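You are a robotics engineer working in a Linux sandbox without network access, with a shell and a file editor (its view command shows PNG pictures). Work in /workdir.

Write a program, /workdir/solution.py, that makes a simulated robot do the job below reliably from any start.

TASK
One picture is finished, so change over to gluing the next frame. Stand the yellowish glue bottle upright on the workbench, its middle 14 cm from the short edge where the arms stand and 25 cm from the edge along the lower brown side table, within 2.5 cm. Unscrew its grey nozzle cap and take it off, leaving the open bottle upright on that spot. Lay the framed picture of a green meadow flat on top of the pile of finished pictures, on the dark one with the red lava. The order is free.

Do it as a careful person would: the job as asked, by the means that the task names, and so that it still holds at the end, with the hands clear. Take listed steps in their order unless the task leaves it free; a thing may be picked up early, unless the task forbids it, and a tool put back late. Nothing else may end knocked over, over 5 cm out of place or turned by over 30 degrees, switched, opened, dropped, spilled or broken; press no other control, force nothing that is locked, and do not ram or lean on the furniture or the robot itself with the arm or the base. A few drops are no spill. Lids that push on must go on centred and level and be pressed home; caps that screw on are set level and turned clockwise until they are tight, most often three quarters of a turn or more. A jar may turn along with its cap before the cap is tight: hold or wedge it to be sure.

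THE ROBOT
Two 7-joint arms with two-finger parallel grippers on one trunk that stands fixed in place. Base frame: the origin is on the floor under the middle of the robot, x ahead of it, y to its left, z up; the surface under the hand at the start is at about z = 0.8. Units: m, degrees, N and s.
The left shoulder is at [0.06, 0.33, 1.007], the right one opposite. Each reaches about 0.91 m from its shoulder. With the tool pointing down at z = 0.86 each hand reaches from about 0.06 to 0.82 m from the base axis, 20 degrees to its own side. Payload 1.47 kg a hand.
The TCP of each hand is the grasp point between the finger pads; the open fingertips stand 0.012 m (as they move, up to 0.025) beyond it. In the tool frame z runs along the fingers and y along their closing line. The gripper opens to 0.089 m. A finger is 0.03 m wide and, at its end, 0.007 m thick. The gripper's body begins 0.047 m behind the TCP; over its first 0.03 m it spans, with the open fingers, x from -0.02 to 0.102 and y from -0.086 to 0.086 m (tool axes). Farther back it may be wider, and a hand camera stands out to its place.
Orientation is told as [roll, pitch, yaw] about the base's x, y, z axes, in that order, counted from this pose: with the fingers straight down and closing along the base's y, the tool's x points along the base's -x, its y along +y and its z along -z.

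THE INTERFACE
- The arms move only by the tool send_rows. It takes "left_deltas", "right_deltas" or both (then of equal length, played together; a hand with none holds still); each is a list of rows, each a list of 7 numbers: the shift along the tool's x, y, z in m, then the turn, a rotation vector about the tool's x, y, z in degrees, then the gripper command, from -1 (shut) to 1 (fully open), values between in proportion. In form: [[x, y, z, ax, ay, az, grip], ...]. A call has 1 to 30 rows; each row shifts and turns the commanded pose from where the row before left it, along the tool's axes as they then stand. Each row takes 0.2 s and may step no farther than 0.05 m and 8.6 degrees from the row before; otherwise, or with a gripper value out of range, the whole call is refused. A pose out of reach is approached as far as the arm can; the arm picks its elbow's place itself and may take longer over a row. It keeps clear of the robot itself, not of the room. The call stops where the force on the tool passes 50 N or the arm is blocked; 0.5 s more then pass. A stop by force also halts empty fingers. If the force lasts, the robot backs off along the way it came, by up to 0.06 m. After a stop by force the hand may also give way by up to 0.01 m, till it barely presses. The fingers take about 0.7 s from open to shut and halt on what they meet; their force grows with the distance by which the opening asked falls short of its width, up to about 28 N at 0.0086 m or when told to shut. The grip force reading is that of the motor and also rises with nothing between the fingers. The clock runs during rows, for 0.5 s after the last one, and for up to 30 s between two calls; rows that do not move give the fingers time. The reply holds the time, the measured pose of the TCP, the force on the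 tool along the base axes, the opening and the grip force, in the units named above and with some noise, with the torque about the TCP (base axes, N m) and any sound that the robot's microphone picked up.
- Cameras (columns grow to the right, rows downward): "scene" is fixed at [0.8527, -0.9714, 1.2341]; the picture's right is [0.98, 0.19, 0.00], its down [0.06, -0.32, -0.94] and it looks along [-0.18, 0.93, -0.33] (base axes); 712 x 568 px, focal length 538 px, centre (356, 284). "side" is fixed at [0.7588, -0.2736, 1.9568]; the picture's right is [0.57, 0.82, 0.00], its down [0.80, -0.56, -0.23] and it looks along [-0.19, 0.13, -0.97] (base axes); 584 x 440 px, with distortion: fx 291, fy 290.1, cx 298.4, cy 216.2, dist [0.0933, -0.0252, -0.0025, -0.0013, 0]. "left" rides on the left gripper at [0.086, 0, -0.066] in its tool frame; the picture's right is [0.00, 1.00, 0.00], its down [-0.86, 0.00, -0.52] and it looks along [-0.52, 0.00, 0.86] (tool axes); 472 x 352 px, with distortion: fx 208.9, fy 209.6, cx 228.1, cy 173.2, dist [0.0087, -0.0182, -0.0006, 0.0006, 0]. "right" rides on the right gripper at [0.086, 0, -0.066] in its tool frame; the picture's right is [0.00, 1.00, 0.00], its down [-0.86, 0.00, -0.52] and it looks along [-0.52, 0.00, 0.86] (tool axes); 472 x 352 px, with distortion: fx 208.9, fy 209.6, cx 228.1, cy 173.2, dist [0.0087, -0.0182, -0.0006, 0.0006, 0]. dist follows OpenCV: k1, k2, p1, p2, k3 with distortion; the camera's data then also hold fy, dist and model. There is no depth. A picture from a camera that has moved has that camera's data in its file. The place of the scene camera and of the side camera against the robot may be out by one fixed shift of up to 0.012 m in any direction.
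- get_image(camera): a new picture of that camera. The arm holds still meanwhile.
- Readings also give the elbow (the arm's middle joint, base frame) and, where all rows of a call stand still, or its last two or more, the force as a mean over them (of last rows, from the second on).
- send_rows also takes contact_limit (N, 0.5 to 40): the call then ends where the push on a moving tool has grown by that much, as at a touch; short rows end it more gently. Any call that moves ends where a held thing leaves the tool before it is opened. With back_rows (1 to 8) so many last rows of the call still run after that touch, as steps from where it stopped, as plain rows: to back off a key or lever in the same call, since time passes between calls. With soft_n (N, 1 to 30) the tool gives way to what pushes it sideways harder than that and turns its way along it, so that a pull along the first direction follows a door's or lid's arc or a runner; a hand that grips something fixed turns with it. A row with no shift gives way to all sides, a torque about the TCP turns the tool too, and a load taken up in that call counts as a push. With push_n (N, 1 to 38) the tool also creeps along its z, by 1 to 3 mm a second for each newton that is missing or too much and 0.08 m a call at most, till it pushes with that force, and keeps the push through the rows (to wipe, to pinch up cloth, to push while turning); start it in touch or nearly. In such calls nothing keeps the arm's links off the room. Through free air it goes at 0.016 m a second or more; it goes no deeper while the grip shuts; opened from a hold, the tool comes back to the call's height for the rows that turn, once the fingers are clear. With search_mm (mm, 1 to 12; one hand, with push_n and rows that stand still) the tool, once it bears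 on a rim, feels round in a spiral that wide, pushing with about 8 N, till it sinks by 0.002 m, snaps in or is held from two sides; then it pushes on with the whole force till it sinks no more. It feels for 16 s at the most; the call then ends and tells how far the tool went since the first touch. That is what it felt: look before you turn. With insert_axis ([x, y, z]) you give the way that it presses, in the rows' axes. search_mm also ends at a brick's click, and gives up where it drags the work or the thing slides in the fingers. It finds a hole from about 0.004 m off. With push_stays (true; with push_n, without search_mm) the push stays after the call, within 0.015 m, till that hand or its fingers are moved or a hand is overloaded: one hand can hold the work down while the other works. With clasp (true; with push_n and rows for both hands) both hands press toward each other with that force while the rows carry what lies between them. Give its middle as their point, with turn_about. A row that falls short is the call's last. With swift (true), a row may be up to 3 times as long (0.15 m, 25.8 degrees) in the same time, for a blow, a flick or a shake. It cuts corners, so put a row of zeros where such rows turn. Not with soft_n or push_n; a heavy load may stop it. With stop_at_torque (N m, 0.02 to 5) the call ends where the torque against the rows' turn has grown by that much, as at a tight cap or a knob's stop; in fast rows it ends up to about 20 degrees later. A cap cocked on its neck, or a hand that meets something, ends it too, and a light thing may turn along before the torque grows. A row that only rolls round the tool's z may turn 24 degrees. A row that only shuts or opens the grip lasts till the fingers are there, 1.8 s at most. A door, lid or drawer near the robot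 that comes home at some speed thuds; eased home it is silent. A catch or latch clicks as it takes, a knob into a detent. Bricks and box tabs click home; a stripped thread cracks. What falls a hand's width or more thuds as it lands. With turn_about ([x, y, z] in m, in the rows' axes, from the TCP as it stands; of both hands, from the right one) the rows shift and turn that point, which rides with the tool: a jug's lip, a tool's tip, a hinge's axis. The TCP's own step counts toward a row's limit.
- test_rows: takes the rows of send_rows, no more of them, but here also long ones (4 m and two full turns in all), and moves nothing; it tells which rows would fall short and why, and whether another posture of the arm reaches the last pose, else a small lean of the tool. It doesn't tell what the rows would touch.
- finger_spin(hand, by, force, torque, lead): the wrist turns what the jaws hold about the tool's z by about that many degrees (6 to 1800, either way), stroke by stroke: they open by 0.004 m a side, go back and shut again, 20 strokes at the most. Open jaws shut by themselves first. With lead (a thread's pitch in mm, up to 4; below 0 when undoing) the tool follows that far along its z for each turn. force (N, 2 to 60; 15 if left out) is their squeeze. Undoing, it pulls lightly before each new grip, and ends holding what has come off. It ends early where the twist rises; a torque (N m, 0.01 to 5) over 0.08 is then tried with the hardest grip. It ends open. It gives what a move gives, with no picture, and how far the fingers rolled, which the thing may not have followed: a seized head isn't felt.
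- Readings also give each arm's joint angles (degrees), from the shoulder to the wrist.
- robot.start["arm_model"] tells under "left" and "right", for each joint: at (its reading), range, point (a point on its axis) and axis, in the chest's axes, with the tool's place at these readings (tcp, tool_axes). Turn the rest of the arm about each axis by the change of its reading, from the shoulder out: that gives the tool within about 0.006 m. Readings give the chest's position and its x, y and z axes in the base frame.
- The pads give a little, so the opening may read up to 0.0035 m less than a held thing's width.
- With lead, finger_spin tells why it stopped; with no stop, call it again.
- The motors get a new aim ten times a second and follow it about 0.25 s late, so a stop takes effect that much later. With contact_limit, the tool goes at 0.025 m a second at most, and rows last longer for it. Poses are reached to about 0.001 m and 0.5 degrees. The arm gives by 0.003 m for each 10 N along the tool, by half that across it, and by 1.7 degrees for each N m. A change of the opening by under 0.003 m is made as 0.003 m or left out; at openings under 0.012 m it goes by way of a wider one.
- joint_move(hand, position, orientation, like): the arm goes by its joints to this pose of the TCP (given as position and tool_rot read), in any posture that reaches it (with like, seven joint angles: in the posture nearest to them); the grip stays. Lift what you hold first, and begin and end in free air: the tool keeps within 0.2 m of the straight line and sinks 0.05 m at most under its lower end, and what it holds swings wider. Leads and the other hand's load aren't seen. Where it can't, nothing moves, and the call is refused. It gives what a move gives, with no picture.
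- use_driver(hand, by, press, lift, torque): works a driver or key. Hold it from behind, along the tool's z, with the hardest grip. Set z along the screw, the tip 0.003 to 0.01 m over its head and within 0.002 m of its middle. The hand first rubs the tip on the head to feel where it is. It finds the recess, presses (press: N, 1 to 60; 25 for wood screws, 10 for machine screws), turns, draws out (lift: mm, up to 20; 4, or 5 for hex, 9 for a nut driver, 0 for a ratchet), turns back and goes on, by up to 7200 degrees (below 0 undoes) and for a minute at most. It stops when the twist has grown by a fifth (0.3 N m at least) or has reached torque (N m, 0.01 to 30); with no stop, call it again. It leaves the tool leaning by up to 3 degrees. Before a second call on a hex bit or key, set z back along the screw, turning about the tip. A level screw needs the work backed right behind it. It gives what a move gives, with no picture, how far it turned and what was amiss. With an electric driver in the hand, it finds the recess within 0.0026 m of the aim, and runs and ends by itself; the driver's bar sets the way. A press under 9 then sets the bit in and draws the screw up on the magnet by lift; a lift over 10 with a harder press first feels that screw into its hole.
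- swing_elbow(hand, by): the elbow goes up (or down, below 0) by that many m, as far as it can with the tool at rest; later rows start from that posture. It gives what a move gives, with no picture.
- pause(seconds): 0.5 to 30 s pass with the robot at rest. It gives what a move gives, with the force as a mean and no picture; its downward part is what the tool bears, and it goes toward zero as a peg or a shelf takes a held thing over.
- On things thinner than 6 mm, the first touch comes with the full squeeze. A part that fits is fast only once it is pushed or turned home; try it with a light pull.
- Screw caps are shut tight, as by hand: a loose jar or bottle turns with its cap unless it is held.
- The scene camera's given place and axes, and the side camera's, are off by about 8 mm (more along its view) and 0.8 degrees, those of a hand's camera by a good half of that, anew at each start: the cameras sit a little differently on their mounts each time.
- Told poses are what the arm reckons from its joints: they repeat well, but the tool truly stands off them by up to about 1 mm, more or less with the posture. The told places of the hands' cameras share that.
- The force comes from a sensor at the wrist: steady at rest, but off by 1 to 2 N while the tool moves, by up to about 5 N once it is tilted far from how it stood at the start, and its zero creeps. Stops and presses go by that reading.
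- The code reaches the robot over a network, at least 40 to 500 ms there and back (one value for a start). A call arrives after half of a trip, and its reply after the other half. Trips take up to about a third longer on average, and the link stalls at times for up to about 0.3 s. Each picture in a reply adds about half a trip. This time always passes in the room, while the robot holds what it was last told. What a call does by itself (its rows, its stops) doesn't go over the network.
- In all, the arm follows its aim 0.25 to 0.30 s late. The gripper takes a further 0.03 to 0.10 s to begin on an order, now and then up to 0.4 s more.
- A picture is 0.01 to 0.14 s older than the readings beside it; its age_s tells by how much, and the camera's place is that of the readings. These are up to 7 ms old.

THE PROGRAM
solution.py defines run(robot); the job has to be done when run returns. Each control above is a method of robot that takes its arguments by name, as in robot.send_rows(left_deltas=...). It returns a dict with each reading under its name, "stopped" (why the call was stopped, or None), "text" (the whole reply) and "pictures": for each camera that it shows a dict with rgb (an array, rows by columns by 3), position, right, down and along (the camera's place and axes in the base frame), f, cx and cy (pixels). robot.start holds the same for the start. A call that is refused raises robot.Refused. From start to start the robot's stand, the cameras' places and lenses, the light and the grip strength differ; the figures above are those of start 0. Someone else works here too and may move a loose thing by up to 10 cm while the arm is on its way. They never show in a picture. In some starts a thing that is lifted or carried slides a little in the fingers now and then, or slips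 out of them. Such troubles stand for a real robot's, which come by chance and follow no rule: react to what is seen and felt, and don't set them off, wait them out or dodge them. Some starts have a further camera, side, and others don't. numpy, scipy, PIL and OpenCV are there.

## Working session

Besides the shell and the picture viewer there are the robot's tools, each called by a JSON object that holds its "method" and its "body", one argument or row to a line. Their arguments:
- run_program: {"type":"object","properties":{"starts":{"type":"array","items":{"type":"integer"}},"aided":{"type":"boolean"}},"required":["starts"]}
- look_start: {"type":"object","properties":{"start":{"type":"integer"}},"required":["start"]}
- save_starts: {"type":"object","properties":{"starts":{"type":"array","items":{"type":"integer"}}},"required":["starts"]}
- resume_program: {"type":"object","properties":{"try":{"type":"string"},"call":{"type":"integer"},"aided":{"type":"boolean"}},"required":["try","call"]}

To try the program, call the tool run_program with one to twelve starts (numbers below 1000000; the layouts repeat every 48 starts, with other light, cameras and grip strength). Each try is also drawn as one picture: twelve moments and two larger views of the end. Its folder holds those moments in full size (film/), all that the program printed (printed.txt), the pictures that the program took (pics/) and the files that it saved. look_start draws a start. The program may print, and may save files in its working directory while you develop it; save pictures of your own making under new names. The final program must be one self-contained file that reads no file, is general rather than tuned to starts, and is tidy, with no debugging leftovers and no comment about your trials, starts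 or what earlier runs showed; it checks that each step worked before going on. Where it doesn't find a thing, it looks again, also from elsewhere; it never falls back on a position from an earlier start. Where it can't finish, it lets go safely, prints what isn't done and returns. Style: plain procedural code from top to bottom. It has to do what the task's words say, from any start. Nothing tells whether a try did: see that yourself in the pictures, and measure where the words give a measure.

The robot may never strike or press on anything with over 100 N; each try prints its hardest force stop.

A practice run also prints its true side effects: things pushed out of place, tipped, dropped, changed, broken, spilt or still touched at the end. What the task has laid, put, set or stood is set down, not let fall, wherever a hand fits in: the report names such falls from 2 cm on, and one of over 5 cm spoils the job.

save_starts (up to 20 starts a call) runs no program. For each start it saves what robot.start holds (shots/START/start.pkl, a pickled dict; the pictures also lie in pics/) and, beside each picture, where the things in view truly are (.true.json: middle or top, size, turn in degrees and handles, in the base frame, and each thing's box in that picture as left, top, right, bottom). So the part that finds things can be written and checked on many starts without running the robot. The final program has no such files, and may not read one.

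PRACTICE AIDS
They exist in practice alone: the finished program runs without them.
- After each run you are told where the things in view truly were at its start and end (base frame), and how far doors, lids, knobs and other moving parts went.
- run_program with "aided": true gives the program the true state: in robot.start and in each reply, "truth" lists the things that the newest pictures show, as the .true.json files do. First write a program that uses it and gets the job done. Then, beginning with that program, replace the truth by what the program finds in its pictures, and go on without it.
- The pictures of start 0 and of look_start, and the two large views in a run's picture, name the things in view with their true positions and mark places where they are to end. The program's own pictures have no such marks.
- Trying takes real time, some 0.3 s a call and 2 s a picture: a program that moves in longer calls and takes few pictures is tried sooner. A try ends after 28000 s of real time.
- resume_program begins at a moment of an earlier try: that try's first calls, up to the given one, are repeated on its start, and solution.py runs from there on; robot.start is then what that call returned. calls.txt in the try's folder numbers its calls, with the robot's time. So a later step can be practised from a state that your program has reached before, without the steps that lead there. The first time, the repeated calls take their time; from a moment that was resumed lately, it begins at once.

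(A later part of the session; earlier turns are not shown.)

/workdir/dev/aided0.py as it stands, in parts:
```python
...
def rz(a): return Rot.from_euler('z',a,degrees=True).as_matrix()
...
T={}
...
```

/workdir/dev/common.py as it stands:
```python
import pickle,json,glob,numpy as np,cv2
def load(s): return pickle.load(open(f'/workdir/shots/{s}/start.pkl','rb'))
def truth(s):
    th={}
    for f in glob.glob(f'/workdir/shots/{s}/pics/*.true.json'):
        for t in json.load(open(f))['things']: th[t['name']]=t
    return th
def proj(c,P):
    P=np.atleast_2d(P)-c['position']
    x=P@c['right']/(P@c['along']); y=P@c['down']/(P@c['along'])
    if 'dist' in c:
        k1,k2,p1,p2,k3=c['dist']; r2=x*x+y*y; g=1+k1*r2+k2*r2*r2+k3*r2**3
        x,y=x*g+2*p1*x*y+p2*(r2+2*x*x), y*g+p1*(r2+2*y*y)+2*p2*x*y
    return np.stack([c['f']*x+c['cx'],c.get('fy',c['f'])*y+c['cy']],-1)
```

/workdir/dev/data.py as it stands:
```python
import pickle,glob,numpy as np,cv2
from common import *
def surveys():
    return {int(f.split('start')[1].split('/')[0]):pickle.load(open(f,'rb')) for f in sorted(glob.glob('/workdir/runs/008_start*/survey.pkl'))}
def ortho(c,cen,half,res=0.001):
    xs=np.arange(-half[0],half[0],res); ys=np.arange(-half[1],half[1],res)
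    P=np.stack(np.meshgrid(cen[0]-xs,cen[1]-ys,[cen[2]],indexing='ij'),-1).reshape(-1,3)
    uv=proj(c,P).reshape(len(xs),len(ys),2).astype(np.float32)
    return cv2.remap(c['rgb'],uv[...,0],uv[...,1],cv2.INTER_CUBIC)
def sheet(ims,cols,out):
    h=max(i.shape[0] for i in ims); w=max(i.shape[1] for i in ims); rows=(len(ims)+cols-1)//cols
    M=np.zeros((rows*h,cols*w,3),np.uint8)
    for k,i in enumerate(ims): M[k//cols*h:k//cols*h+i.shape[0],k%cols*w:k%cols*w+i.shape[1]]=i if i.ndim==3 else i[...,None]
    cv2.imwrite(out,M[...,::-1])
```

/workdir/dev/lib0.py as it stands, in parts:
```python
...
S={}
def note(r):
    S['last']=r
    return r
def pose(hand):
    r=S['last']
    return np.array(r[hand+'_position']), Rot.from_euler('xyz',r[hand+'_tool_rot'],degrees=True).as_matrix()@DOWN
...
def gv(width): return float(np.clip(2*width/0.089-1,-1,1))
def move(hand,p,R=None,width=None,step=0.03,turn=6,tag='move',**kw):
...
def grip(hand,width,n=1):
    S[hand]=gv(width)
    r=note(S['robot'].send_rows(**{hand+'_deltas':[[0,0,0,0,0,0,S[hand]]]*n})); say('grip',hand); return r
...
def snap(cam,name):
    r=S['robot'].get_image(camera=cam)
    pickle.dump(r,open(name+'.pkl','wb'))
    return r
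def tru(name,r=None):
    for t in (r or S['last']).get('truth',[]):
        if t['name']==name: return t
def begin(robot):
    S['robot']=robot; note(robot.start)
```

View /workdir/dev/m1.png

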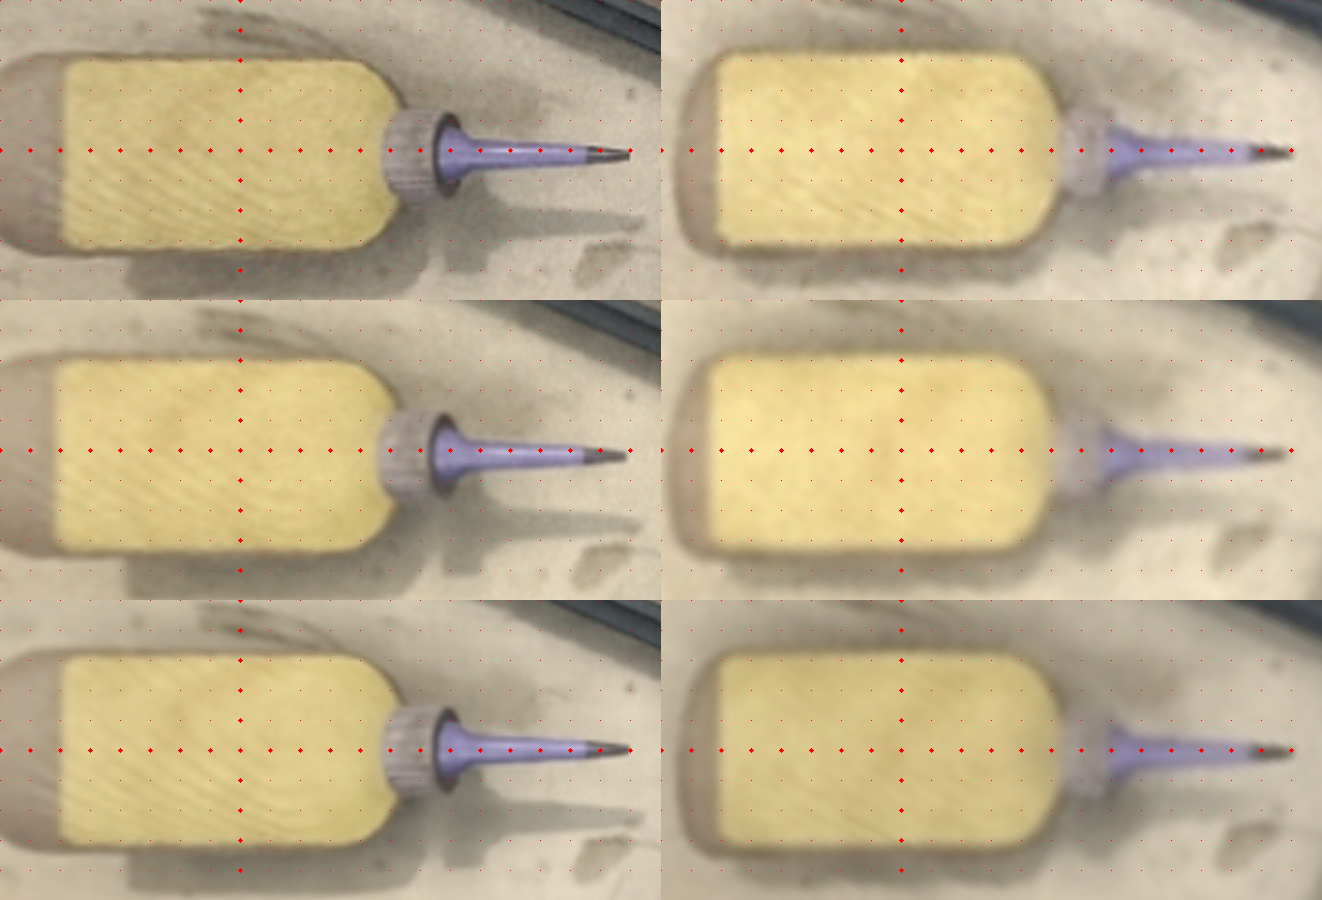

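```bash
cd /workdir/dev; cat > see.py <<'E'
import cv2
import numpy as np
from scipy.ndimage import map_coordinates, maximum_filter
from scipy.optimize import least_squares, minimize
from scipy.spatial.transform import Rotation

BENCH = 0.8                  # height of the workbench
FROM_NEAR_EDGE = 0.14        # the bottle's spot on it
FROM_SIDE_EDGE = 0.25
HALF_DEPTH = 0.1395          # a framed picture: half of its short side,
HALF_WIDTH = 0.178           # half of its long side,
THICK = 0.022                # its thickness
RAIL = 0.009                 # and the width of its black rail
RADIUS = 0.034               # the bottle: its radius
HALF_HEIGHT = 0.066          # and half of its height without the cap
UP = np.array([0.0, 0.0, 1.0])

state = {}


# ---------------------------------------------------------------- geometry

def unit(vector):
    return vector / np.linalg.norm(vector, axis=-1, keepdims=True)


def along(heading):
    """The level direction of a heading, or of each of several."""
    angle = np.radians(heading)
    return np.stack([np.cos(angle), np.sin(angle), 0 * angle], -1)


def heading_of(vector):
    return np.degrees(np.arctan2(vector[1], vector[0]))


def wrap(angle, period=360):
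    return (angle + period / 2) % period - period / 2


def turned(vector):
    """The matrix of a rotation vector in degrees."""
    return Rotation.from_rotvec(vector, degrees=True).as_matrix()


def grid(xs, ys, z):
    return np.stack(np.broadcast_arrays(xs[:, None], ys[None, :], z), -1)


# ---------------------------------------------------------------- cameras

def make_view(hand, picture):
    return dict(picture, hand=hand, position=np.array(picture["position"], float),
                axes=np.stack([picture["right"], picture["down"], picture["along"]], 1),
                dist=np.array(picture.get("dist", np.zeros(5)), float),
                fy=picture.get("fy", picture["f"]))


def remounted(view, error):
    """The view, with its camera shifted and turned by the error of its mount."""
    return dict(view, position=view["position"] + view["axes"] @ error[:3],
                axes=view["axes"] @ turned(error[3:]))


def sample(view, layer, points):
    """What a layer of the view shows at points in the room; 0 outside the picture."""
    local = (points - view["position"]) @ view["axes"]
    x, y = np.moveaxis(local[..., :2] / np.maximum(local[..., 2:], 1e-3), -1, 0)
    r2 = x * x + y * y
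    k1, k2, p1, p2, k3 = view["dist"]
    gain = np.where(r2 < 2.5, 1 + r2 * (k1 + r2 * (k2 + r2 * k3)), 1e3)
    column = view["cx"] + view["f"] * (x * gain + 2 * p1 * x * y + p2 * (r2 + 2 * x * x))
    row = view["cy"] + view["fy"] * (y * gain + 2 * p2 * x * y + p1 * (r2 + 2 * y * y))
    return map_coordinates(view[layer], [row, column], order=1)


def features(view):
    """Feature points of a view, as directions from its camera, and their descriptors."""
    grey = cv2.cvtColor(view["rgb"], cv2.COLOR_RGB2GRAY)
    sift = cv2.SIFT_create(contrastThreshold=0.015, enable_precise_upscale=True)
    points, descriptors = sift.detectAndCompute(grey, None)
    lens = np.array([[view["f"], 0, view["cx"]], [0, view["fy"], view["cy"]], [0, 0, 1]])
    flat = cv2.undistortPoints(np.array([[p.pt] for p in points]), lens, view["dist"])[:, 0]
    return unit(np.c_[flat, np.ones(len(flat))]), descriptors


def ray_miss(a, b, rays_a, rays_b):
    """The angle by which pairs of rays from two views miss, and the height where they cross."""
    rays_a, rays_b = rays_a @ a["axes"].T, rays_b @ b["axes"].T
    normal = np.cross(rays_a, rays_b)
    square = (normal ** 2).sum(1) + 1e-12
    base = b["position"] - a["position"]
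    far_a = (np.cross(base, rays_b) * normal).sum(1) / square
    far_b = (np.cross(base, rays_a) * normal).sum(1) / square
    miss = normal @ base / np.sqrt(square) / (np.hypot(far_a, far_b) + 1e-9)
    return miss, a["position"][2] + far_a * rays_a[:, 2]


def calibrate(views):
    """Find the errors of both hand cameras' mounts from features that the views share."""
    found = [features(view) for view in views]
    pairs = []
    for i, (rays_i, marks_i) in enumerate(found):
        for j, (rays_j, marks_j) in enumerate(found[:i]):
            matches = [best for best, second in cv2.BFMatcher().knnMatch(marks_i, marks_j, k=2)
                       if best.distance < 0.75 * second.distance]
            a = rays_i[[match.queryIdx for match in matches]]
            b = rays_j[[match.trainIdx for match in matches]]
            miss, height = ray_miss(views[i], views[j], a, b)
            good = (abs(miss) < 0.04) & (abs(height - BENCH - 0.03) < 0.1)
            pairs.append((i, j, a[good], b[good]))
    usual = np.tile([0.008] * 3 + [0.9] * 3, 2)

    def misses(errors):
        mounts = dict(zip(("left", "right"), np.split(errors * usual, 2)))
        moved = [remounted(view, mounts[view["hand"]]) for view in views]
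        return np.concatenate([ray_miss(moved[i], moved[j], a, b)[0] / 0.002
                               for i, j, a, b in pairs] + [errors])

    errors = least_squares(misses, np.zeros(12), loss="soft_l1").x
    errors = least_squares(misses, errors, loss="cauchy").x
    state["mount"] = dict(zip(("left", "right"), np.split(errors * usual, 2)))
    return int((abs(misses(errors)) < 2).sum())


def tints(view):
    """Add the view's brightness and its red and blue tints, against green, as layers."""
    rgb = cv2.GaussianBlur(view["rgb"].astype(np.float32), (0, 0), 0.6) + 4
    return dict(view, light=rgb.max(2), reddish=np.log(rgb[..., 0] / rgb[..., 1]),
                bluish=np.log(rgb[..., 2] / rgb[..., 1]))


def learn_bench_tint(views):
    """Each camera's tint of the bench under the hands serves as its white."""
    points = grid(np.arange(0.35, 0.6, 0.005), np.arange(-0.3, 0.35, 0.005), BENCH)
    state["white"] = {}
    for hand in ("left", "right"):
        own = [tints(view) for view in views if view["hand"] == hand]
        light, red, blue = (np.array([sample(view, layer, points) for view in own])
                            for layer in ("light", "reddish", "bluish"))
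        good = (light > 90) & (light < 254)
        state["white"][hand] = np.median(red[good]), np.median(blue[good])


def prepared(view):
    """The view with its mount corrected and with a layer for each colour that is looked for."""
    view = tints(remounted(view, state["mount"][view["hand"]]))
    white = state["white"][view["hand"]]
    red, blue, lit = view["reddish"] - white[0], view["bluish"] - white[1], view["light"] > 60
    view["seen"] = np.ones_like(red)
    view["bench"] = 1.0 * (lit & (abs(red) < 0.07) & (abs(blue) < 0.1))
    view["green"] = 1.0 * (lit & (red < -0.1) & (red > -0.9) & (blue < -0.35))
    view["lava"] = 1.0 * (lit & (red > 0.9))
    view["yellow"] = np.clip((-blue - 0.04) / 0.12, 0, 1) * (lit & (abs(red) < 0.08) & (blue > -0.5))
    view["purple"] = np.clip((blue - 0.1) / 0.25, 0, 1) * (lit & (abs(red + 0.02) < 0.12))
    return view


# ---------------------------------------------------------------- finding things

def biggest_patch(mask):
    count, labels, stats, _ = cv2.connectedComponentsWithStats(mask.astype(np.uint8))
    if count < 2:
        return np.zeros(mask.shape, bool)
    return labels == 1 + np.argmax(stats[1:, cv2.CC_STAT_AREA])


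def straight_edge(run, offset):
    """Slope and intercept of the line that most outline points lie on, and their number."""
    best = (0.0, 0.0, 0)
    for slope in np.arange(-0.2, 0.2, 0.004):
        rest = offset - slope * run
        near = abs(rest[:, None] - rest[None, :]) < 0.003
        members = near[np.argmax(near.sum(1))]
        if members.sum() > best[2]:
            best = (*np.polyfit(run[members], offset[members], 1), members.sum())
    return best


def find_spot(view):
    """The bottle's spot, measured from the bench's near edge and its edge at the side table."""
    xs, ys = np.arange(0.05, 0.7, 0.002), np.arange(-0.8, 0.1, 0.002)
    points = grid(xs, ys, BENCH)
    light = sample(view, "light", points)
    top = sample(view, "bench", points) > 0.5
    if top.sum() < 5000:
        return None
    top &= light > 0.7 * np.percentile(light[top], 75)
    top = biggest_patch(cv2.morphologyEx(top.astype(np.uint8), cv2.MORPH_OPEN, np.ones((5, 5))))
    seen = cv2.erode(sample(view, "seen", points), np.ones((7, 7)), borderValue=0) > 0.5
    lines = []
    for mask, inside, run, offset in ((top, seen, ys, xs), (top.T, seen.T, xs, ys)):
        first = mask.argmax(0)
        real = mask.any(0) & inside[first, np.arange(len(run))]
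        if real.sum() < 60:
            return None
        lines.append(straight_edge(run[real], offset[first[real]] - 0.001))
    (near_slope, near_x, near_count), (side_slope, side_y, side_count) = lines
    if min(near_count, side_count) < 60 or abs(near_slope + side_slope) > 0.05:
        return None
    x, y = np.linalg.solve([[1, -near_slope], [-side_slope, 1]],
                           [near_x + FROM_NEAR_EDGE * np.hypot(1, near_slope),
                            side_y + FROM_SIDE_EDGE * np.hypot(1, side_slope)])
    return np.array([x, y, BENCH])


def colour_middle(views, colour):
    """Roughly where the biggest patch of a colour lies on the bench."""
    points = grid(np.arange(0.2, 1.15, 0.005), np.arange(-0.5, 0.55, 0.005), BENCH + 0.07)
    shown = np.max([sample(view, colour, points) for view in views], 0) > 0.5
    patch = shown & biggest_patch(cv2.dilate(shown.astype(np.uint8), np.ones((3, 3))))
    return points[patch].mean(0) if patch.sum() > 80 else None


def outline():
    """Points round a framed picture's top, in its own axes, and their outward normals."""
    points, normals = [], []
    for heading, out, wide in ((0, HALF_DEPTH, HALF_WIDTH), (90, HALF_WIDTH, HALF_DEPTH)):
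        for normal in (along(heading), -along(heading)):
            for step in np.arange(-wide + 0.015, wide - 0.014, 0.008):
                points.append(normal * out + np.cross(UP, normal) * step)
                normals.append(normal)
    return np.array(points), np.array(normals)


def rail_contrast(views, top, axes):
    """How well the views show a dark rail, inside and outside, round a picture placed so."""
    points, normals = outline()
    points, normals = top + points @ axes.T, normals @ axes.T
    scores = []
    for view in views:
        facing = ((view["position"] - points) * normals).sum(1, keepdims=True) > 0
        outer = points - 0.0005 * normals - facing * THICK * axes[:, 2]
        edges = np.array([points - RAIL * normals, outer])
        brighter = np.array([-normals, normals]) * 0.0025
        light, dark = sample(view, "light", np.array([edges + brighter, edges - brighter]))
        scores.append(np.tanh((light - dark) / 70) * (light * dark > 0))
    return np.mean(scores)


def search_rail(views, seed, heights, cell=0.003):
    """The level place near the seed whose outline best follows the edges in the views."""
    span = np.arange(-0.34, 0.34, cell)
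    size = int(np.hypot(HALF_DEPTH, HALF_WIDTH) / cell) + 2
    points, normals = outline()
    stencils = {}
    for heading in range(-90, 90, 2):
        axes = turned(heading * UP)
        stencil = np.zeros((2 * size + 1, 2 * size + 1, 2), np.float32)
        for inset, sign in ((0, 1), (RAIL, -1)):
            i, j, _ = (np.round((points - inset * normals) @ axes.T / cell).astype(int) + size).T
            stencil[i, j] += sign * (normals @ axes.T)[:, :2]
        stencils[heading] = stencil
    best = (-np.inf,)
    for z in heights:
        plane = grid(seed[0] + span, seed[1] + span, z)
        slopes = 0
        for view in views:
            slope = np.stack(np.gradient(sample(view, "light", plane)), -1)
            slopes = slopes + slope / (np.linalg.norm(slope, axis=-1, keepdims=True) + 12)
        for heading, stencil in stencils.items():
            _, score, _, (j, i) = cv2.minMaxLoc(
                cv2.matchTemplate(slopes.astype(np.float32), stencil, cv2.TM_CCORR))
            if score > best[0]:
                best = (score, plane[i + size, j + size], heading)
    return best[1], turned(best[2] * UP)


def climb(score, steps):
    """The change, from no change on, that gives the highest score."""
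    change = np.zeros(len(steps))
    for scale in (1, 0.4):
        simplex = change + np.vstack([0 * change, np.eye(len(steps)) * scale])
        change = minimize(lambda x: -score(x * steps), change, method="Nelder-Mead",
                          options=dict(initial_simplex=simplex, xatol=0.02, fatol=1e-4)).x
    return change * steps


def find_picture(views, colour):
    """The middle of the top face of the picture with that colour, and its axes.

    Its x runs along its short side, away from the robot, and its z is its normal.
    """
    seed = colour_middle(views, colour)
    if seed is None:
        return None
    top, axes = search_rail(views, seed, BENCH + np.arange(THICK, 0.125, THICK / 2))
    change = climb(lambda c: rail_contrast(views, top + c[:3], turned(c[3:]) @ axes)
                   - 0.004 * np.hypot(c[3], c[4]), np.array([0.003] * 3 + [1.0] * 3))
    top, axes = top + change[:3], turned(change[3:]) @ axes
    state["quality"] = rail_contrast(views, top, axes)
    return (top, axes) if state["quality"] > 0.1 else None


def bottle_match(views, middle, axis):
    """How well the views show the yellow glue and the purple nozzle of a bottle placed so."""
    middle, axis = middle[..., None, :], axis[..., None, :]
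    body = middle + axis * np.linspace(-0.05, 0.025, 6)[:, None]
    nozzle = middle + axis * np.linspace(0.076, 0.112, 7)[:, None]
    ends = middle + axis * np.array([[0.06], [0.122]])
    glue = cap = 0
    for view in views:
        across = unit(np.cross(axis, middle - view["position"]))

        def flanks(layer, line, offset):
            return (sample(view, layer, line + across * offset)
                    + sample(view, layer, line - across * offset)).mean(-1) / 2

        glue = glue + (flanks("yellow", body, 0.012) + flanks("yellow", body, 0.026)
                       + flanks("yellow", body, 0.030) - flanks("yellow", body, 0.034)
                       - 2 * flanks("yellow", body, 0.040)) / 3
        cap = cap + (flanks("purple", nozzle, 0.0015) - flanks("purple", nozzle, 0.010)
                     - 0.2 * flanks("purple", ends, 0.0))
    return glue / len(views), cap / len(views)


def fit_bottle(views, middle, axis):
    """Refine a guess of the capped bottle's middle and axis; None if the views don't show it."""
    sideways = np.linalg.svd(axis[None])[2][1:]

    def placed(change):
        return middle + change[:3], unit(axis + change[3:] @ sideways)

    middle, axis = placed(climb(lambda change: sum(bottle_match(views, *placed(change))),
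                                np.array([0.004] * 3 + [0.05] * 2)))
    state["quality"] = bottle_match(views, middle, axis)
    return (middle, axis) if min(state["quality"]) > 0.2 else None


def find_bottle(views):
    """The middle and the axis of the capped bottle, which may lie or stand."""
    best = (0, None, None)
    for z, axes in ((RADIUS, along(np.arange(0, 360, 5.0))), (HALF_HEIGHT + 0.092, UP[None])):
        plane = grid(np.arange(0.12, 0.95, 0.002), np.arange(-0.5, 0.55, 0.002), BENCH + z)
        purple = np.mean([sample(view, "purple", plane) for view in views], 0)
        thin = cv2.GaussianBlur(purple, (0, 0), 1.5) - cv2.GaussianBlur(purple, (0, 0), 5)
        peaks = (thin == maximum_filter(thin, 3)) & (thin > 0.08)
        middles = plane[peaks][:, None] - 0.088 * axes
        if middles.size:
            axes = np.broadcast_to(axes, middles.shape)
            score = np.minimum(*bottle_match(views, middles, axes))
            index = np.unravel_index(np.argmax(score), score.shape)
            if score[index] > best[0]:
                best = (score[index], middles[index], axes[index])
    return fit_bottle(views, *best[1:]) if best[0] > 0.05 else None
E
cat > t1.py <<'E'
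import see,time,sys
from see import *
from data import surveys
np.set_printoptions(precision=1,suppress=True,linewidth=220,floatmode='fixed')
def perr(r,T):
    if r is None: return 'None q%.2f'%state.get('quality',0)
    return '%s y%.1f t%.1f q%.2f'%((r[0]-T['centre']-0.011*UP)*1000,wrap(heading_of(r[1][:,0])-T['yaw']-90,180),np.degrees(np.arccos(r[1][2,2])),state['quality'])
def berr(r,T):
    if r is None: return 'None %s'%(state['quality'],)
    b=np.array(T['glue bottle']['centre']); u=unit(np.array(T['nozzle cap']['centre'])-b); n=np.cross(UP,u); e=r[0]-b
    return '%s h%.1f t%.1f q%.2f/%.2f'%(np.array([e@u,e@n,e[2]])*1000,wrap(heading_of(r[1])-heading_of(u)),np.degrees(np.arcsin(r[1][2])),*state['quality'])
def prep(d):
    raw={h:make_view(h,d['start'][h]) for h in('left','right')}
    raw.update({k:make_view(d[k]['hand'],d[k]) for k in d if k not in('truth','start')})
    cv=[raw[k] for k in ('left','right','corner','pile1','pile2','meadow1','pile3','park')]
    n=calibrate(cv); learn_bench_tint(cv)
    return n,{k:prepared(v) for k,v in raw.items()}
if __name__=='__main__':
  for s,d in surveys().items():
    t=time.time(); n,V=prep(d); T=d['truth']
    sp=find_spot(V['corner']); g=np.array(T['workbench front']['top'])+[-0.04,-0.14,0]
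    print(s,n,'spot',None if sp is None else (sp-g)[:2]*1000,'M',perr(find_picture([V['meadow1'],V['park']],'green'),T['framed meadow picture']),'V',perr(find_picture([V['pile1'],V['pile3']],'lava'),T['framed volcano picture']),
      'B',berr(find_bottle([V['meadow1'],V['park']]),T),berr(find_bottle([V['bottle1'],V['bottle2']]),T),'%.0fs'%(time.time()-t))
E
python3 t1.py
```

```text
14 971 spot [-2.9  0.9] M [-1.1  0.9 -1.0] y0.2 t0.2 q0.62 V [ 0.0  1.2 -1.4] y-0.0 t0.2 q0.45 B [-2.0 -0.5 -0.3] h0.9 t0.6 q0.82/0.67 [0.2 1.1 1.9] h0.8 t0.0 q0.92/0.85 9s
15 1111 spot [-1.9  0.7] M [ 1.8  0.2 -3.1] y0.1 t0.2 q0.58 V [ 1.8 -0.8 -1.7] y-0.3 t0.2 q0.47 B [-4.4 -1.8 -3.2] h-0.3 t1.1 q0.80/0.70 [-1.7 -2.5  0.8] h-0.7 t2.0 q0.95/0.86 9s
16 1303 spot [-2.9  0.2] M [-0.9  1.4 -0.3] y0.2 t0.1 q0.69 V None q0.69 B [-3.6 -0.8  0.4] h0.3 t0.9 q0.84/0.69 [0.8 1.0 0.8] h0.1 t0.5 q0.94/0.83 6s
17 1428 spot [-4.5 -1.3] M [-2.4 -0.6  1.0] y-0.1 t0.5 q0.60 V [-2.3  0.6  0.3] y-0.0 t0.3 q0.41 B [-4.8  0.1  3.0] h0.6 t0.2 q0.81/0.63 [-1.9  1.4  3.9] h0.5 t3.2 q0.92/0.88 9s
18 1133 spot [-4.5  0.7] M [-1.9  2.6  1.2] y-0.0 t0.4 q0.53 V [-0.4  2.4 -0.2] y-0.0 t0.0 q0.40 B [-3.5  1.2 -1.6] h0.4 t1.8 q0.80/0.61 [-0.9  2.0  4.2] h-0.2 t3.5 q0.93/0.83 8s
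19 1507 spot [-2.8  1.4] M [-1.0  0.2  0.3] y-0.2 t0.5 q0.57 V [-1.0  4.2 -2.7] y-1.1 t1.2 q0.47 B [-3.6 -0.6  1.4] h0.4 t1.0 q0.82/0.62 [ 0.9 -1.1  3.0] h0.5 t2.2 q0.93/0.75 9s
20 1201 spot [-3.6  1.3] M [-1.0  1.5 -2.6] y0.1 t0.1 q0.60 V [-0.5  0.9 -1.9] y-0.3 t0.2 q0.44 B [-2.9  1.1 -4.4] h0.4 t2.0 q0.79/0.67 [-2.4 -0.8  1.6] h0.7 t1.9 q0.91/0.86 10s
21 1020 spot [-3.5  0.5] M [-0.5 -0.4  0.3] y-0.3 t0.5 q0.62 V [-0.7 -0.7 -0.6] y-0.3 t0.3 q0.46 B [-2.7 -0.7  0.6] h0.2 t0.4 q0.77/0.65 [-9.1 -1.4 -2.5] h-0.4 t1.3 q0.91/0.82 9s
22 1042 spot [-5.3  0.6] M [-0.7  0.4 -2.0] y0.1 t0.3 q0.64 V None q0.64 B [-3.5  0.5 -2.1] h-0.4 t1.8 q0.83/0.64 [ 0.8 -0.9  1.2] h-0.0 t1.7 q0.94/0.76 5s
23 1188 spot [-2.5  0.5] M [-1.1  0.5 -0.8] y0.1 t0.2 q0.66 V [-0.9  1.1  1.6] y-0.1 t0.3 q0.51 B [-3.5 -0.0 -1.2] h0.9 t0.0 q0.80/0.70 [-1.6 -1.4  2.8] h-0.2 t1.4 q0.93/0.84 8s
```

```bash
cd /workdir/dev; cat > t2.py <<'E'
from t1 import *
from data import sheet
D=surveys(); ims=[]
for s in (16,22,14):
    n,V=prep(D[s])
    for k in ('pile1','pile3'):
        v=V[k]; im=v['rgb'].copy(); r=v['reddish']-state['white'][v['hand']][0]
        m=np.zeros_like(im); m[r>0.45]=(0,0,255); m[r>0.6]=(0,255,0); m[r>0.9]=(255,0,0)
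        ims+= [im,m][k=='pile3':]
sheet(ims,3,'m1.png')
E
python3 t2.py
```

```text
(no output)
```

View /workdir/dev/m1.png

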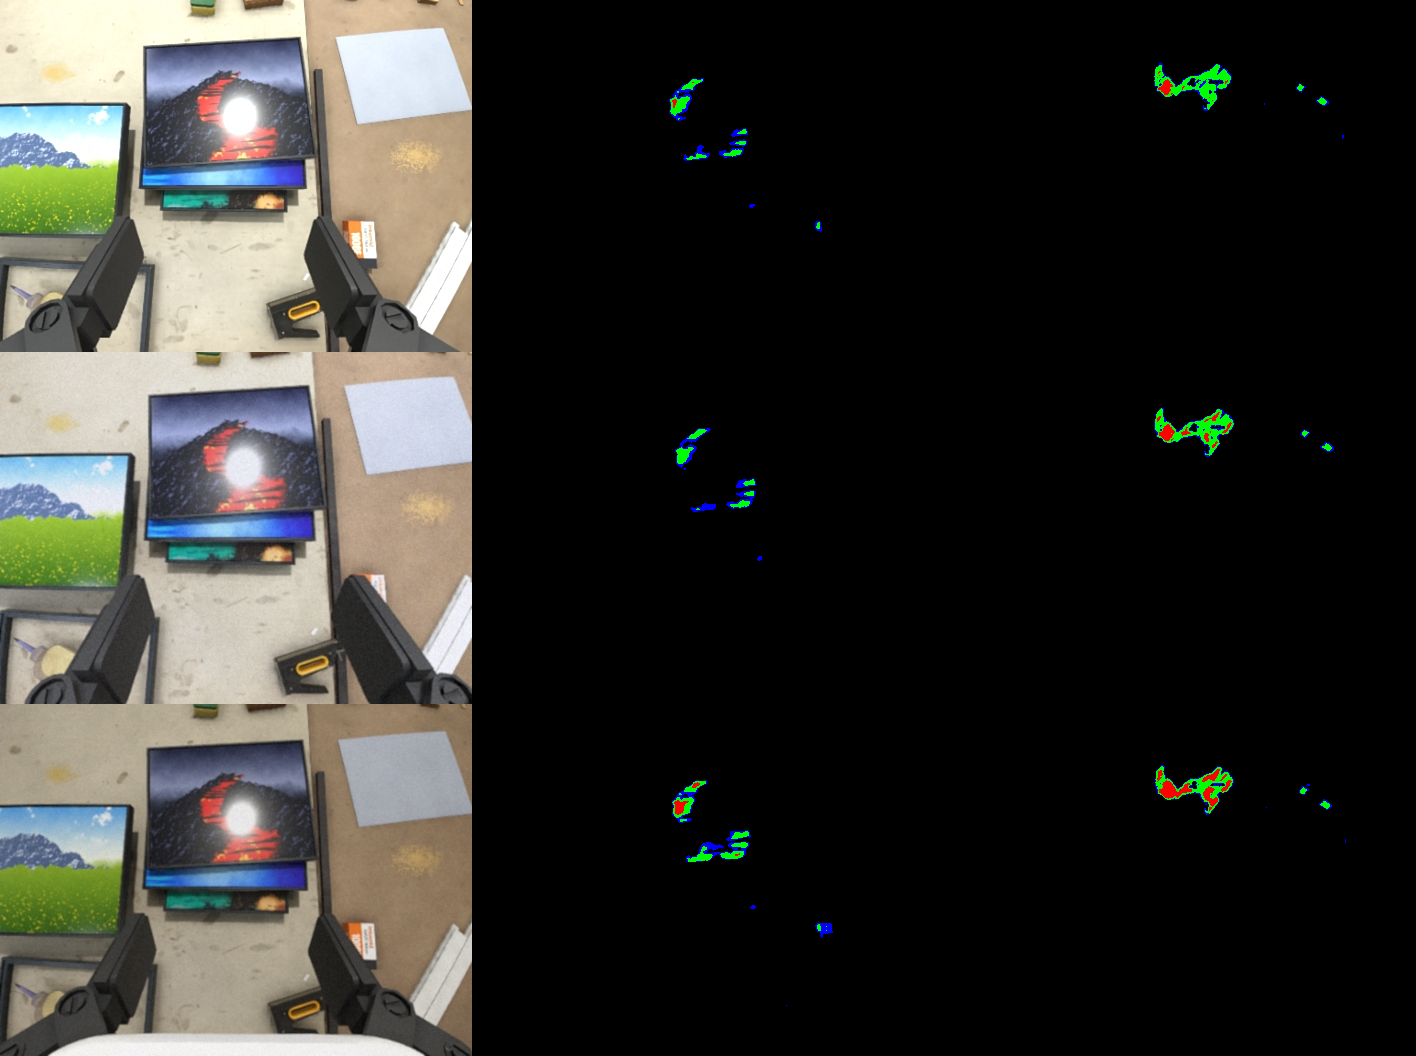

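```bash
cd /workdir; for s in 4 1; do echo == $s; grep -n -A9 -B5 "^spin" runs/007_start$s/printed.txt | cut -c1-420 | head -12; done; grep -h -B3 "^spin" runs/007_start*/printed.txt | grep -i -E "roll|stroke|turn" | cut -c1-300
```

```text
== 4
56-      > glue bottle ([0.353, -0.172, 0.867], 169.0, 0)
57-      > nozzle cap ([0.353, -0.172, 0.96], 8.0, 0)
58-: [[1.0, 0.0, 0.0], [0.0, 1.0, 0.0], [0.0, 0.0, 1.0]]
59-fingers rolled: -800.0
60-strokes: 5
61:spin t=143.2 [0.3532, -0.1721, 0.9606] [0.0, -0.4, 57.8] F [0.0, 0.0, 0.1] M [0.0, -0.02, -0.01] open 0.0448 0.1 q [93.7, -49.1, -52.9, 140.8, -38.2, 76.9, -175.3]  
62-      > glue bottle ([0.355, -0.175, 0.883], 168.0, 2)
63-      > nozzle cap ([0.353, -0.173, 0.977], 9.0, 2)
64-move t=144.9 [0.3526, -0.1725, 1.0092] [0.0, -0.1, 57.8] F [-0.5, -3.0, -16.9] M [-0.03, -0.04, -0.04] open 0.008 27.4 q [101.6, -55.5, -50.9, 133.4, -39.8, 89.3, -170.5]  
65-      > glue bottle ([0.359, -0.174, 0.874], 177.0, 29)
66-      > nozzle cap ([0.401, -0.189, 0.956], 21.0, 29)
67-move t=146.6 [0.4712, -0.1681, 1.013] [0.1, -0.4, 57.9] F [0.3, 0.3, -0.1] M [-0.05, 0.03, -0.01] open 0.0 18.8 q [121.5, -57.9, -67.6, 112.6, -51.9, 95.0, -175.4] STOP stopped in row 4 (right hand): the held thing left the tool; the commanded pose is now the measured one
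== 1
61-      > nozzle cap ([0.355, -0.171, 0.967], 56.0, 0)
62-: [[1.0, 0.0, 0.0], [0.0, 1.0, 0.0], [0.0, 0.0, 1.0]]
63-fingers rolled: -620.0
64-strokes: 4
65-stopped: it has come off its thread and is still held
66:spin t=129.0 [0.3542, -0.1711, 0.962] [-0.4, 0.1, 59.8] F [0.3, -0.4, -0.2] M [0.07, 0.05, -0.01] open 0.0291 27.9 q [100.3, -54.6, -55.6, 139.5, -43.2, 82.1, -172.3] STOP it has come off its thread and is still held
67-      > glue bottle ([0.354, -0.171, 0.866], 168.0, 0)
68-      > nozzle cap ([0.355, -0.171, 1.017], 56.0, 0)
69-move t=131.0 [0.3545, -0.1709, 1.0126] [-0.4, 0.0, 59.8] F [0.3, -0.3, -0.1] M [0.04, 0.04, 0.0] open 0.0291 28.1 q [106.6, -59.5, -51.8, 132.1, -43.1, 93.3, -169.1]  
70-      > glue bottle ([0.354, -0.172, 0.866], 168.0, 0)
71-      > nozzle cap ([0.47, -0.17, 1.016], 56.0, 0)
72-move t=132.6 [0.4696, -0.1695, 1.0119] [-0.4, 0.1, 59.9] F [0.2, -0.1, 0.0] M [0.02, 0.03, 0.0] open 0.0291 28.5 q [123.3, -61.6, -66.3, 112.6, -54.8, 98.3, -175.3]  
fingers rolled: -620.0
strokes: 4
fingers rolled: -620.0
strokes: 4
fingers rolled: -740.0
strokes: 5
fingers rolled: -800.0
strokes: 5
fingers rolled: -570.0
strokes: 4
fingers rolled: -560.0
strokes: 4
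fingers rolled: -800.0
strokes: 5
fingers rolled: -750.0
strokes: 5
fingers rolled: -800.0
strokes: 5
fingers rolled: -570.0
strokes: 4
fingers rolled: -560.0
strokes: 4
```

```bash
cd /workdir; tail -22 runs/007_start4/calls.txt | cut -c1-150; sed -n 44,57p runs/007_start4/printed.txt | cut -c1-260; for d in runs/007_start*; do echo $d $(grep -B5 "^spin" $d/printed.txt | grep -E "nozzle|rolled" | tail -2 | tr -d '\n') $(grep -E "^spin" $d/printed.txt | cut -c1-40,90-135) $(grep -B8 "^spin" $d/printed.txt | grep -E "^move" | tail -1| cut -c1-14); done
```

```text
25 58.3 s send_rows
26 62.0 s send_rows
27 65.1 s send_rows
28 68.2 s send_rows
29 70.9 s send_rows
30 72.0 s send_rows
31 73.8 s send_rows
32 74.0 s get_image
33 75.8 s joint_move
34 76.9 s send_rows
35 79.2 s send_rows
36 143.2 s finger_spin
37 144.9 s send_rows
38 146.6 s send_rows
39 148.5 s send_rows
40 152.1 s send_rows
41 153.3 s send_rows
42 156.0 s send_rows
43 157.1 s send_rows
44 159.4 s send_rows
45 161.3 s send_rows
46 161.4 s get_image
      > glue bottle ([0.353, -0.171, 0.881], 167.0, 0)
      > nozzle cap ([0.353, -0.171, 0.973], 167.0, 0)
move t=68.2 [0.3493, -0.1693, 0.8802] [-0.2, 79.9, 159.3] F [-1.0, 0.7, -2.7] M [-0.05, -0.16, 0.0] open 0.0672 26.5 q [75.3, 23.5, 2.5, 128.1, -115.4, 66.7, 153.6]  
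      > glue bottle ([0.354, -0.171, 0.866], 167.0, 0)
      > nozzle cap ([0.354, -0.171, 0.958], 167.0, 0)
move t=70.9 [0.3508, -0.1697, 0.8648] [-0.7, 79.9, 158.9] F [0.0, 0.6, -1.8] M [-0.07, -0.26, -0.07] open 0.0672 27.0 q [75.1, 26.0, 2.7, 127.3, -116.1, 67.6, 155.2] STOP stopped in row 10 (left hand): the force on the tool changed by as much as was asked; the
      > nozzle cap ([0.354, -0.171, 0.957], 167.0, 0)
grip t=72.0 [0.3508, -0.1697, 0.8648] [-0.7, 79.9, 158.9] F [-0.4, 0.9, -1.4] M [-0.09, -0.21, -0.05] open 0.0884 0.1 q [75.1, 26.0, 2.7, 127.3, -116.1, 67.6, 155.2]  
grip t=73.8 [0.3508, -0.1697, 0.8648] [-0.7, 79.9, 158.9] F [-0.2, 1.2, -1.3] M [-0.08, -0.18, -0.11] open 0.0672 26.8 q [75.1, 26.0, 2.7, 127.3, -116.1, 67.6, 155.1]  
jmove t=75.8 [0.3537, -0.171, 1.0496] [-0.1, -0.2, -20.2] F [0.2, 0.2, 0.1] M [-0.01, 0.01, 0.0] open 0.0888 0.1 q [43.8, -29.2, -11.9, 130.0, -6.1, 78.7, -125.3]  
move t=76.9 [0.3543, -0.1705, 0.9907] [-0.1, -0.2, -20.2] F [0.2, -0.1, 0.3] M [0.03, 0.01, 0.0] open 0.06 0.0 q [43.5, -28.2, -12.7, 139.0, -6.6, 68.8, -125.2]  
move t=79.2 [0.3536, -0.1715, 0.9524] [-0.1, -0.2, -20.2] F [-0.4, 0.1, 0.0] M [0.0, -0.06, 0.01] open 0.06 0.1 q [43.2, -26.7, -13.4, 144.2, -7.0, 62.0, -125.4]  
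      > glue bottle ([0.353, -0.172, 0.867], 169.0, 0)
      > nozzle cap ([0.353, -0.172, 0.96], 8.0, 0)
runs/007_start0
runs/007_start1 > nozzle cap ([0.355, -0.171, 0.967], 56.0, 0)fingers rolled: -620.0 spin t=129.0 [0.3542, -0.1711, 0.962] [-, -0.01] open 0.0291 27.9 q [100.3, -54.6, -55 move t=82.7 [0
runs/007_start10 > nozzle cap ([0.354, -0.174, 0.967], 30.0, 0)fingers rolled: -620.0 spin t=126.7 [0.3541, -0.1733, 0.9637] [.07, 0.0] open 0.0291 27.4 q [100.1, -55.7, -5 move t=79.9 [0
runs/007_start12 > nozzle cap ([0.455, -0.172, 0.97], 25.0, 0)fingers rolled: -740.0 spin t=136.3 [0.4552, -0.1724, 0.9653] [.04, 0.0] open 0.029 25.8 q [24.6, -7.9, -2.5, move t=77.1 [0
runs/007_start13 > nozzle cap ([0.355, -0.172, 0.963], -171.0, 0)fingers rolled: -800.0 spin t=147.3 [0.3549, -0.1737, 0.9606] [, 0.01] open 0.0444 0.1 q [96.1, -50.7, -54.3, move t=81.0 [0
runs/007_start2 > nozzle cap ([0.405, -0.173, 0.967], 6.0, 0)fingers rolled: -570.0 spin t=126.8 [0.4057, -0.1724, 0.963] [- 0.0] open 0.0293 27.5 q [36.0, -17.3, -10.5, move t=81.9 [0
runs/007_start3 > nozzle cap ([0.456, -0.171, 0.967], -2.0, 0)fingers rolled: -560.0 spin t=135.8 [0.4566, -0.1709, 0.9629] [.03, -0.01] open 0.0295 28.2 q [25.0, -7.7, -2 move t=90.4 [0
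runs/007_start4 > nozzle cap ([0.353, -0.172, 0.96], 8.0, 0)fingers rolled: -800.0 spin t=143.2 [0.3532, -0.1721, 0.9606] [ -0.01] open 0.0448 0.1 q [93.7, -49.1, -52.9, move t=79.2 [0
runs/007_start5 > nozzle cap ([0.405, -0.173, 0.969], 34.0, 0)fingers rolled: -750.0 spin t=149.2 [0.4042, -0.1724, 0.9655] [01, -0.01] open 0.0293 27.7 q [35.6, -17.5, -9 move t=89.2 [0
runs/007_start7 > nozzle cap ([0.355, -0.173, 0.969], -8.0, 0)fingers rolled: -800.0 spin t=137.9 [0.3545, -0.1733, 0.9668] [6, -0.01] open 0.0294 27.9 q [99.6, -54.4, -54 move t=76.4 [0
runs/007_start8 > nozzle cap ([0.404, -0.173, 0.967], 6.0, 0)fingers rolled: -570.0 spin t=125.2 [0.4042, -0.1721, 0.9622] [, -0.01] open 0.0291 28.6 q [36.1, -17.3, -10. move t=80.3 [0
runs/007_start9 > nozzle cap ([0.456, -0.172, 0.968], -2.0, 0)fingers rolled: -560.0 spin t=126.2 [0.4561, -0.1716, 0.9644] [02, 0.0] open 0.0297 27.7 q [25.5, -8.1, -3.4, move t=81.2 [0
```

```bash
cd /workdir; cat > dev/spin.py <<'E'
def say(tag,hand):
    r=S['last']; c=tru('nozzle cap'); b=tru('glue bottle')
    print(tag,'t=%.0f'%r['clock'],r[hand+'_position'],r[hand+'_tool_rot'][2],'F',r[hand+'_force'],'M',r[hand+'_moment'][2],'o',r[hand+'_opening'],'q7',r[hand+'_joint angles'][6],c and (c['centre'][2],c['yaw']),b and (b['centre'][2],b['yaw']),(r['stopped'] or '')[:40])
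def run(robot):
    begin(robot); h='right'; S[h]=gv(0.06); S['left']=-1
    p,R=pose(h)
    move(h,p,R@rz(-90) ); move(h,p,R@rz(-180)); 
    p,R=pose(h)
    move(h,p-[0,0,0.025],step=0.001,contact_limit=2)
    p=pose(h)[0]; move(h,p+[0,0,0.002]); p=pose(h)[0]
    for k in range(6):
        r=note(robot.finger_spin(hand='right',by=-170,force=28,lead=-3,torque=1.5)); print(r['text'].split('1.0]]')[-1].replace('\n',' ')); say('spin',h)
        if r['stopped']: break
E
cat dev/lib0.py dev/spin.py > solution.py
```

```text
(no output)
```

{"method": "resume_program", "body": {
  "try": "007_start4",
  "call": 35,
  "aided": true
}}

```text
start 4: the program crashed; ended at 79 s after 0 calls; force stops 0; side effects: glue bottle is still touched; picture: runs/009_start4/film.png
truly, at the start (base frame, m): glue bottle middle [0.375, 0.146, 0.834], turned -26.0 degrees; workbench front top [0.39, -0.03, 0.8], turned -90.0 degrees; framed meadow picture middle [0.68, 0.19, 0.877], turned -90.0 degrees; framed volcano picture middle [0.828, -0.202, 0.877], turned -86.0 degrees; nozzle cap middle [0.415, 0.229, 0.834], turned -26.0 degrees; empty picture frame middle [0.338, 0.144, 0.811], turned -92.0 degrees; staple gun middle [0.376, -0.366, 0.811], turned -73.0 degrees; staple gun lever middle [0.332, -0.368, 0.811], turned to -0.0 degrees (shut 0.0, open 26.0); pine test block middle [0.68, 0.19, 0.817], turned -90.0 degrees; staple magazine middle [0.412, -0.386, 0.811], slid to 0.0003 (shut 0.0, open 0.09); board offcut middle [0.443, -0.383, 0.801], turned -90.0 degrees; magazine catch middle [0.406, -0.429, 0.811], turned to -0.0 degrees (shut 0.0, open 28.0)
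truly, at the end (base frame, m): glue bottle middle [0.354, -0.171, 0.866], turned 167.0 degrees; workbench front top [0.39, -0.03, 0.8], turned -90.0 degrees; framed meadow picture middle [0.828, -0.204, 0.899], turned -86.0 degrees; framed volcano picture middle [0.828, -0.202, 0.877], turned -86.0 degrees; nozzle cap middle [0.354, -0.171, 0.957], turned 167.0 degrees; staple gun middle [0.376, -0.366, 0.811], turned -73.0 degrees; staple gun lever middle [0.332, -0.368, 0.811], turned to -0.0 degrees (shut 0.0, open 26.0); staple magazine middle [0.412, -0.386, 0.811], slid to 0.0003 (shut 0.0, open 0.09); board offcut middle [0.443, -0.383, 0.801], turned -90.0 degrees; magazine catch middle [0.406, -0.429, 0.811], turned to -0.0 degrees (shut 0.0, open 28.0); empty picture frame middle [0.338, 0.144, 0.811], turned -92.0 degrees; board offcut middle [0.369, -0.493, 0.776], turned -90.0 degrees; moulding chip middle [0.408, -0.525, 0.777], turned -90.0 degrees; packing tape roll middle [0.361, -0.538, 0.799], turned -90.0 degrees; staple box middle [0.513, -0.518, 0.789], turned 179.0 degrees; moulding length middle [0.615, -0.449, 0.782], turned -1.0 degrees
truly, parts that move: staple gun lever turns from 0 (shut) to 26 (open) degrees: -0 at the start, -0 to -0 on the way, -0 at the end; staple magazine slides from 0 (shut) to 90 (open) mm: 0.3 at the start, 0.3 to 0.3 on the way, 0.3 at the end; magazine catch turns from 0 (shut) to 28 (open) degrees: -0 at the start, -0 to -0 on the way, -0 at the end
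Traceback (most recent call last):
  File "solution.py", line 60, in run
    move(h,p,R@rz(-90) ); move(h,p,R@rz(-180));
               ^^
NameError: name 'rz' is not defined
```

```bash
cd /workdir; echo "def rz(a): return Rot.from_euler('z',a,degrees=True).as_matrix()" >> dev/lib0.py; sed -i 's/rz(-90) /rz(90)/; s/rz(-180)/rz(180)/' dev/spin.py; cat dev/lib0.py dev/spin.py > solution.py
```

```text
(no output)
```

{"method": "resume_program", "body": {
  "try": "007_start4",
  "call": 35,
  "aided": true
}}

```text
start 4: the program ran to its end; ended at 127 s after 6 calls; force stops 0; side effects: glue bottle is still touched; picture: runs/010_start4/film.png
truly, at the start (base frame, m): glue bottle middle [0.375, 0.146, 0.834], turned -26.0 degrees; workbench front top [0.39, -0.03, 0.8], turned -90.0 degrees; framed meadow picture middle [0.68, 0.19, 0.877], turned -90.0 degrees; framed volcano picture middle [0.828, -0.202, 0.877], turned -86.0 degrees; nozzle cap middle [0.415, 0.229, 0.834], turned -26.0 degrees; empty picture frame middle [0.338, 0.144, 0.811], turned -92.0 degrees; staple gun middle [0.376, -0.366, 0.811], turned -73.0 degrees; staple gun lever middle [0.332, -0.368, 0.811], turned to -0.0 degrees (shut 0.0, open 26.0); pine test block middle [0.68, 0.19, 0.817], turned -90.0 degrees; staple magazine middle [0.412, -0.386, 0.811], slid to 0.0003 (shut 0.0, open 0.09); board offcut middle [0.443, -0.383, 0.801], turned -90.0 degrees; magazine catch middle [0.406, -0.429, 0.811], turned to -0.0 degrees (shut 0.0, open 28.0)
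truly, at the end (base frame, m): glue bottle middle [0.354, -0.171, 0.866], turned 168.0 degrees; workbench front top [0.39, -0.03, 0.8], turned -90.0 degrees; framed meadow picture middle [0.828, -0.204, 0.899], turned -86.0 degrees; framed volcano picture middle [0.828, -0.202, 0.877], turned -86.0 degrees; nozzle cap middle [0.354, -0.171, 0.958], turned 168.0 degrees; staple gun middle [0.376, -0.366, 0.811], turned -73.0 degrees; staple gun lever middle [0.332, -0.368, 0.811], turned to -0.0 degrees (shut 0.0, open 26.0); staple magazine middle [0.412, -0.386, 0.811], slid to 0.0003 (shut 0.0, open 0.09); board offcut middle [0.443, -0.383, 0.801], turned -90.0 degrees; magazine catch middle [0.406, -0.429, 0.811], turned to -0.0 degrees (shut 0.0, open 28.0); empty picture frame middle [0.338, 0.144, 0.811], turned -92.0 degrees; board offcut middle [0.369, -0.493, 0.776], turned -90.0 degrees; moulding chip middle [0.408, -0.525, 0.777], turned -90.0 degrees; packing tape roll middle [0.361, -0.538, 0.799], turned -90.0 degrees; staple box middle [0.513, -0.518, 0.789], turned 179.0 degrees; moulding length middle [0.615, -0.449, 0.782], turned -1.0 degrees
truly, parts that move: staple gun lever turns from 0 (shut) to 26 (open) degrees: -0 at the start, -0 to -0 on the way, -0 at the end; staple magazine slides from 0 (shut) to 90 (open) mm: 0.3 at the start, 0.3 to 0.3 on the way, 0.3 at the end; magazine catch turns from 0 (shut) to 28 (open) degrees: -0 at the start, -0 to -0 on the way, -0 at the end
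move t=83 [0.3536, -0.1719, 0.9529] -110.0 F [0.2, 0.0, 0.1] M 0.0 o 0.06 q7 -42.4 (0.957, 167.0) (0.866, 167.0) 
move t=87 [0.3534, -0.1719, 0.9526] 159.4 F [0.1, 0.0, 0.1] M -0.01 o 0.06 q7 41.6 (0.957, 167.0) (0.866, 167.0) 
move t=89 [0.3535, -0.1718, 0.9495] 159.5 F [0.0, -0.1, 0.6] M -0.01 o 0.06 q7 41.5 (0.957, 167.0) (0.866, 167.0) stopped in row 5 (right hand): the force
move t=90 [0.3538, -0.172, 0.9515] 159.5 F [0.0, 0.1, 0.0] M -0.01 o 0.06 q7 41.5 (0.957, 167.0) (0.866, 167.0) 
 fingers rolled: -170.0 strokes: 2
spin t=101 [0.3555, -0.1719, 0.9524] -31.4 F [0.0, -0.1, 0.1] M 0.0 o 0.0444 q7 -115.4 (0.958, 168.0) (0.866, 168.0) 
 fingers rolled: -90.0 strokes: 4 stopped: it turns too hard, or the strokes slip, at about 0.51 N m
spin t=127 [0.3538, -0.1711, 0.9535] -48.2 F [0.0, -0.1, 0.1] M -0.02 o 0.0444 q7 -86.9 (0.958, 168.0) (0.866, 168.0) it turns too hard, or the strokes slip,
```

```bash
cd /workdir; cat > dev/spin.py <<'E'
def say(tag,hand):
    r=S['last']; c=tru('nozzle cap'); b=tru('glue bottle')
    print(tag,r[hand+'_position'],r[hand+'_tool_rot'][2],'F',r[hand+'_force'],'M',r[hand+'_moment'],'o',r[hand+'_opening'],r[hand+'_grasp_force'],c and (c['centre'][2],c['yaw']),b and b['yaw'],(r['stopped'] or '')[:30])
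def run(robot):
    begin(robot); h='right'; S[h]=gv(0.06); S['left']=-1
    p,R=pose(h); p[2]=0.951
    move(h,p,R@rz(90))
    grip(h,0,2); snap('left','a'); snap('scene','b')
    for k in range(12):
        note(robot.send_rows(right_deltas=[[0,0,0,0,0,-1.0-2*(k>5),-1]])); say('turn',h)
    r=note(robot.send_rows(right_deltas=[[0,0,0,0,0,-3.0,-1]]*10)); say('turn',h)
    snap('left','c')
E
cat dev/lib0.py dev/spin.py > solution.py
```

```text
(no output)
```

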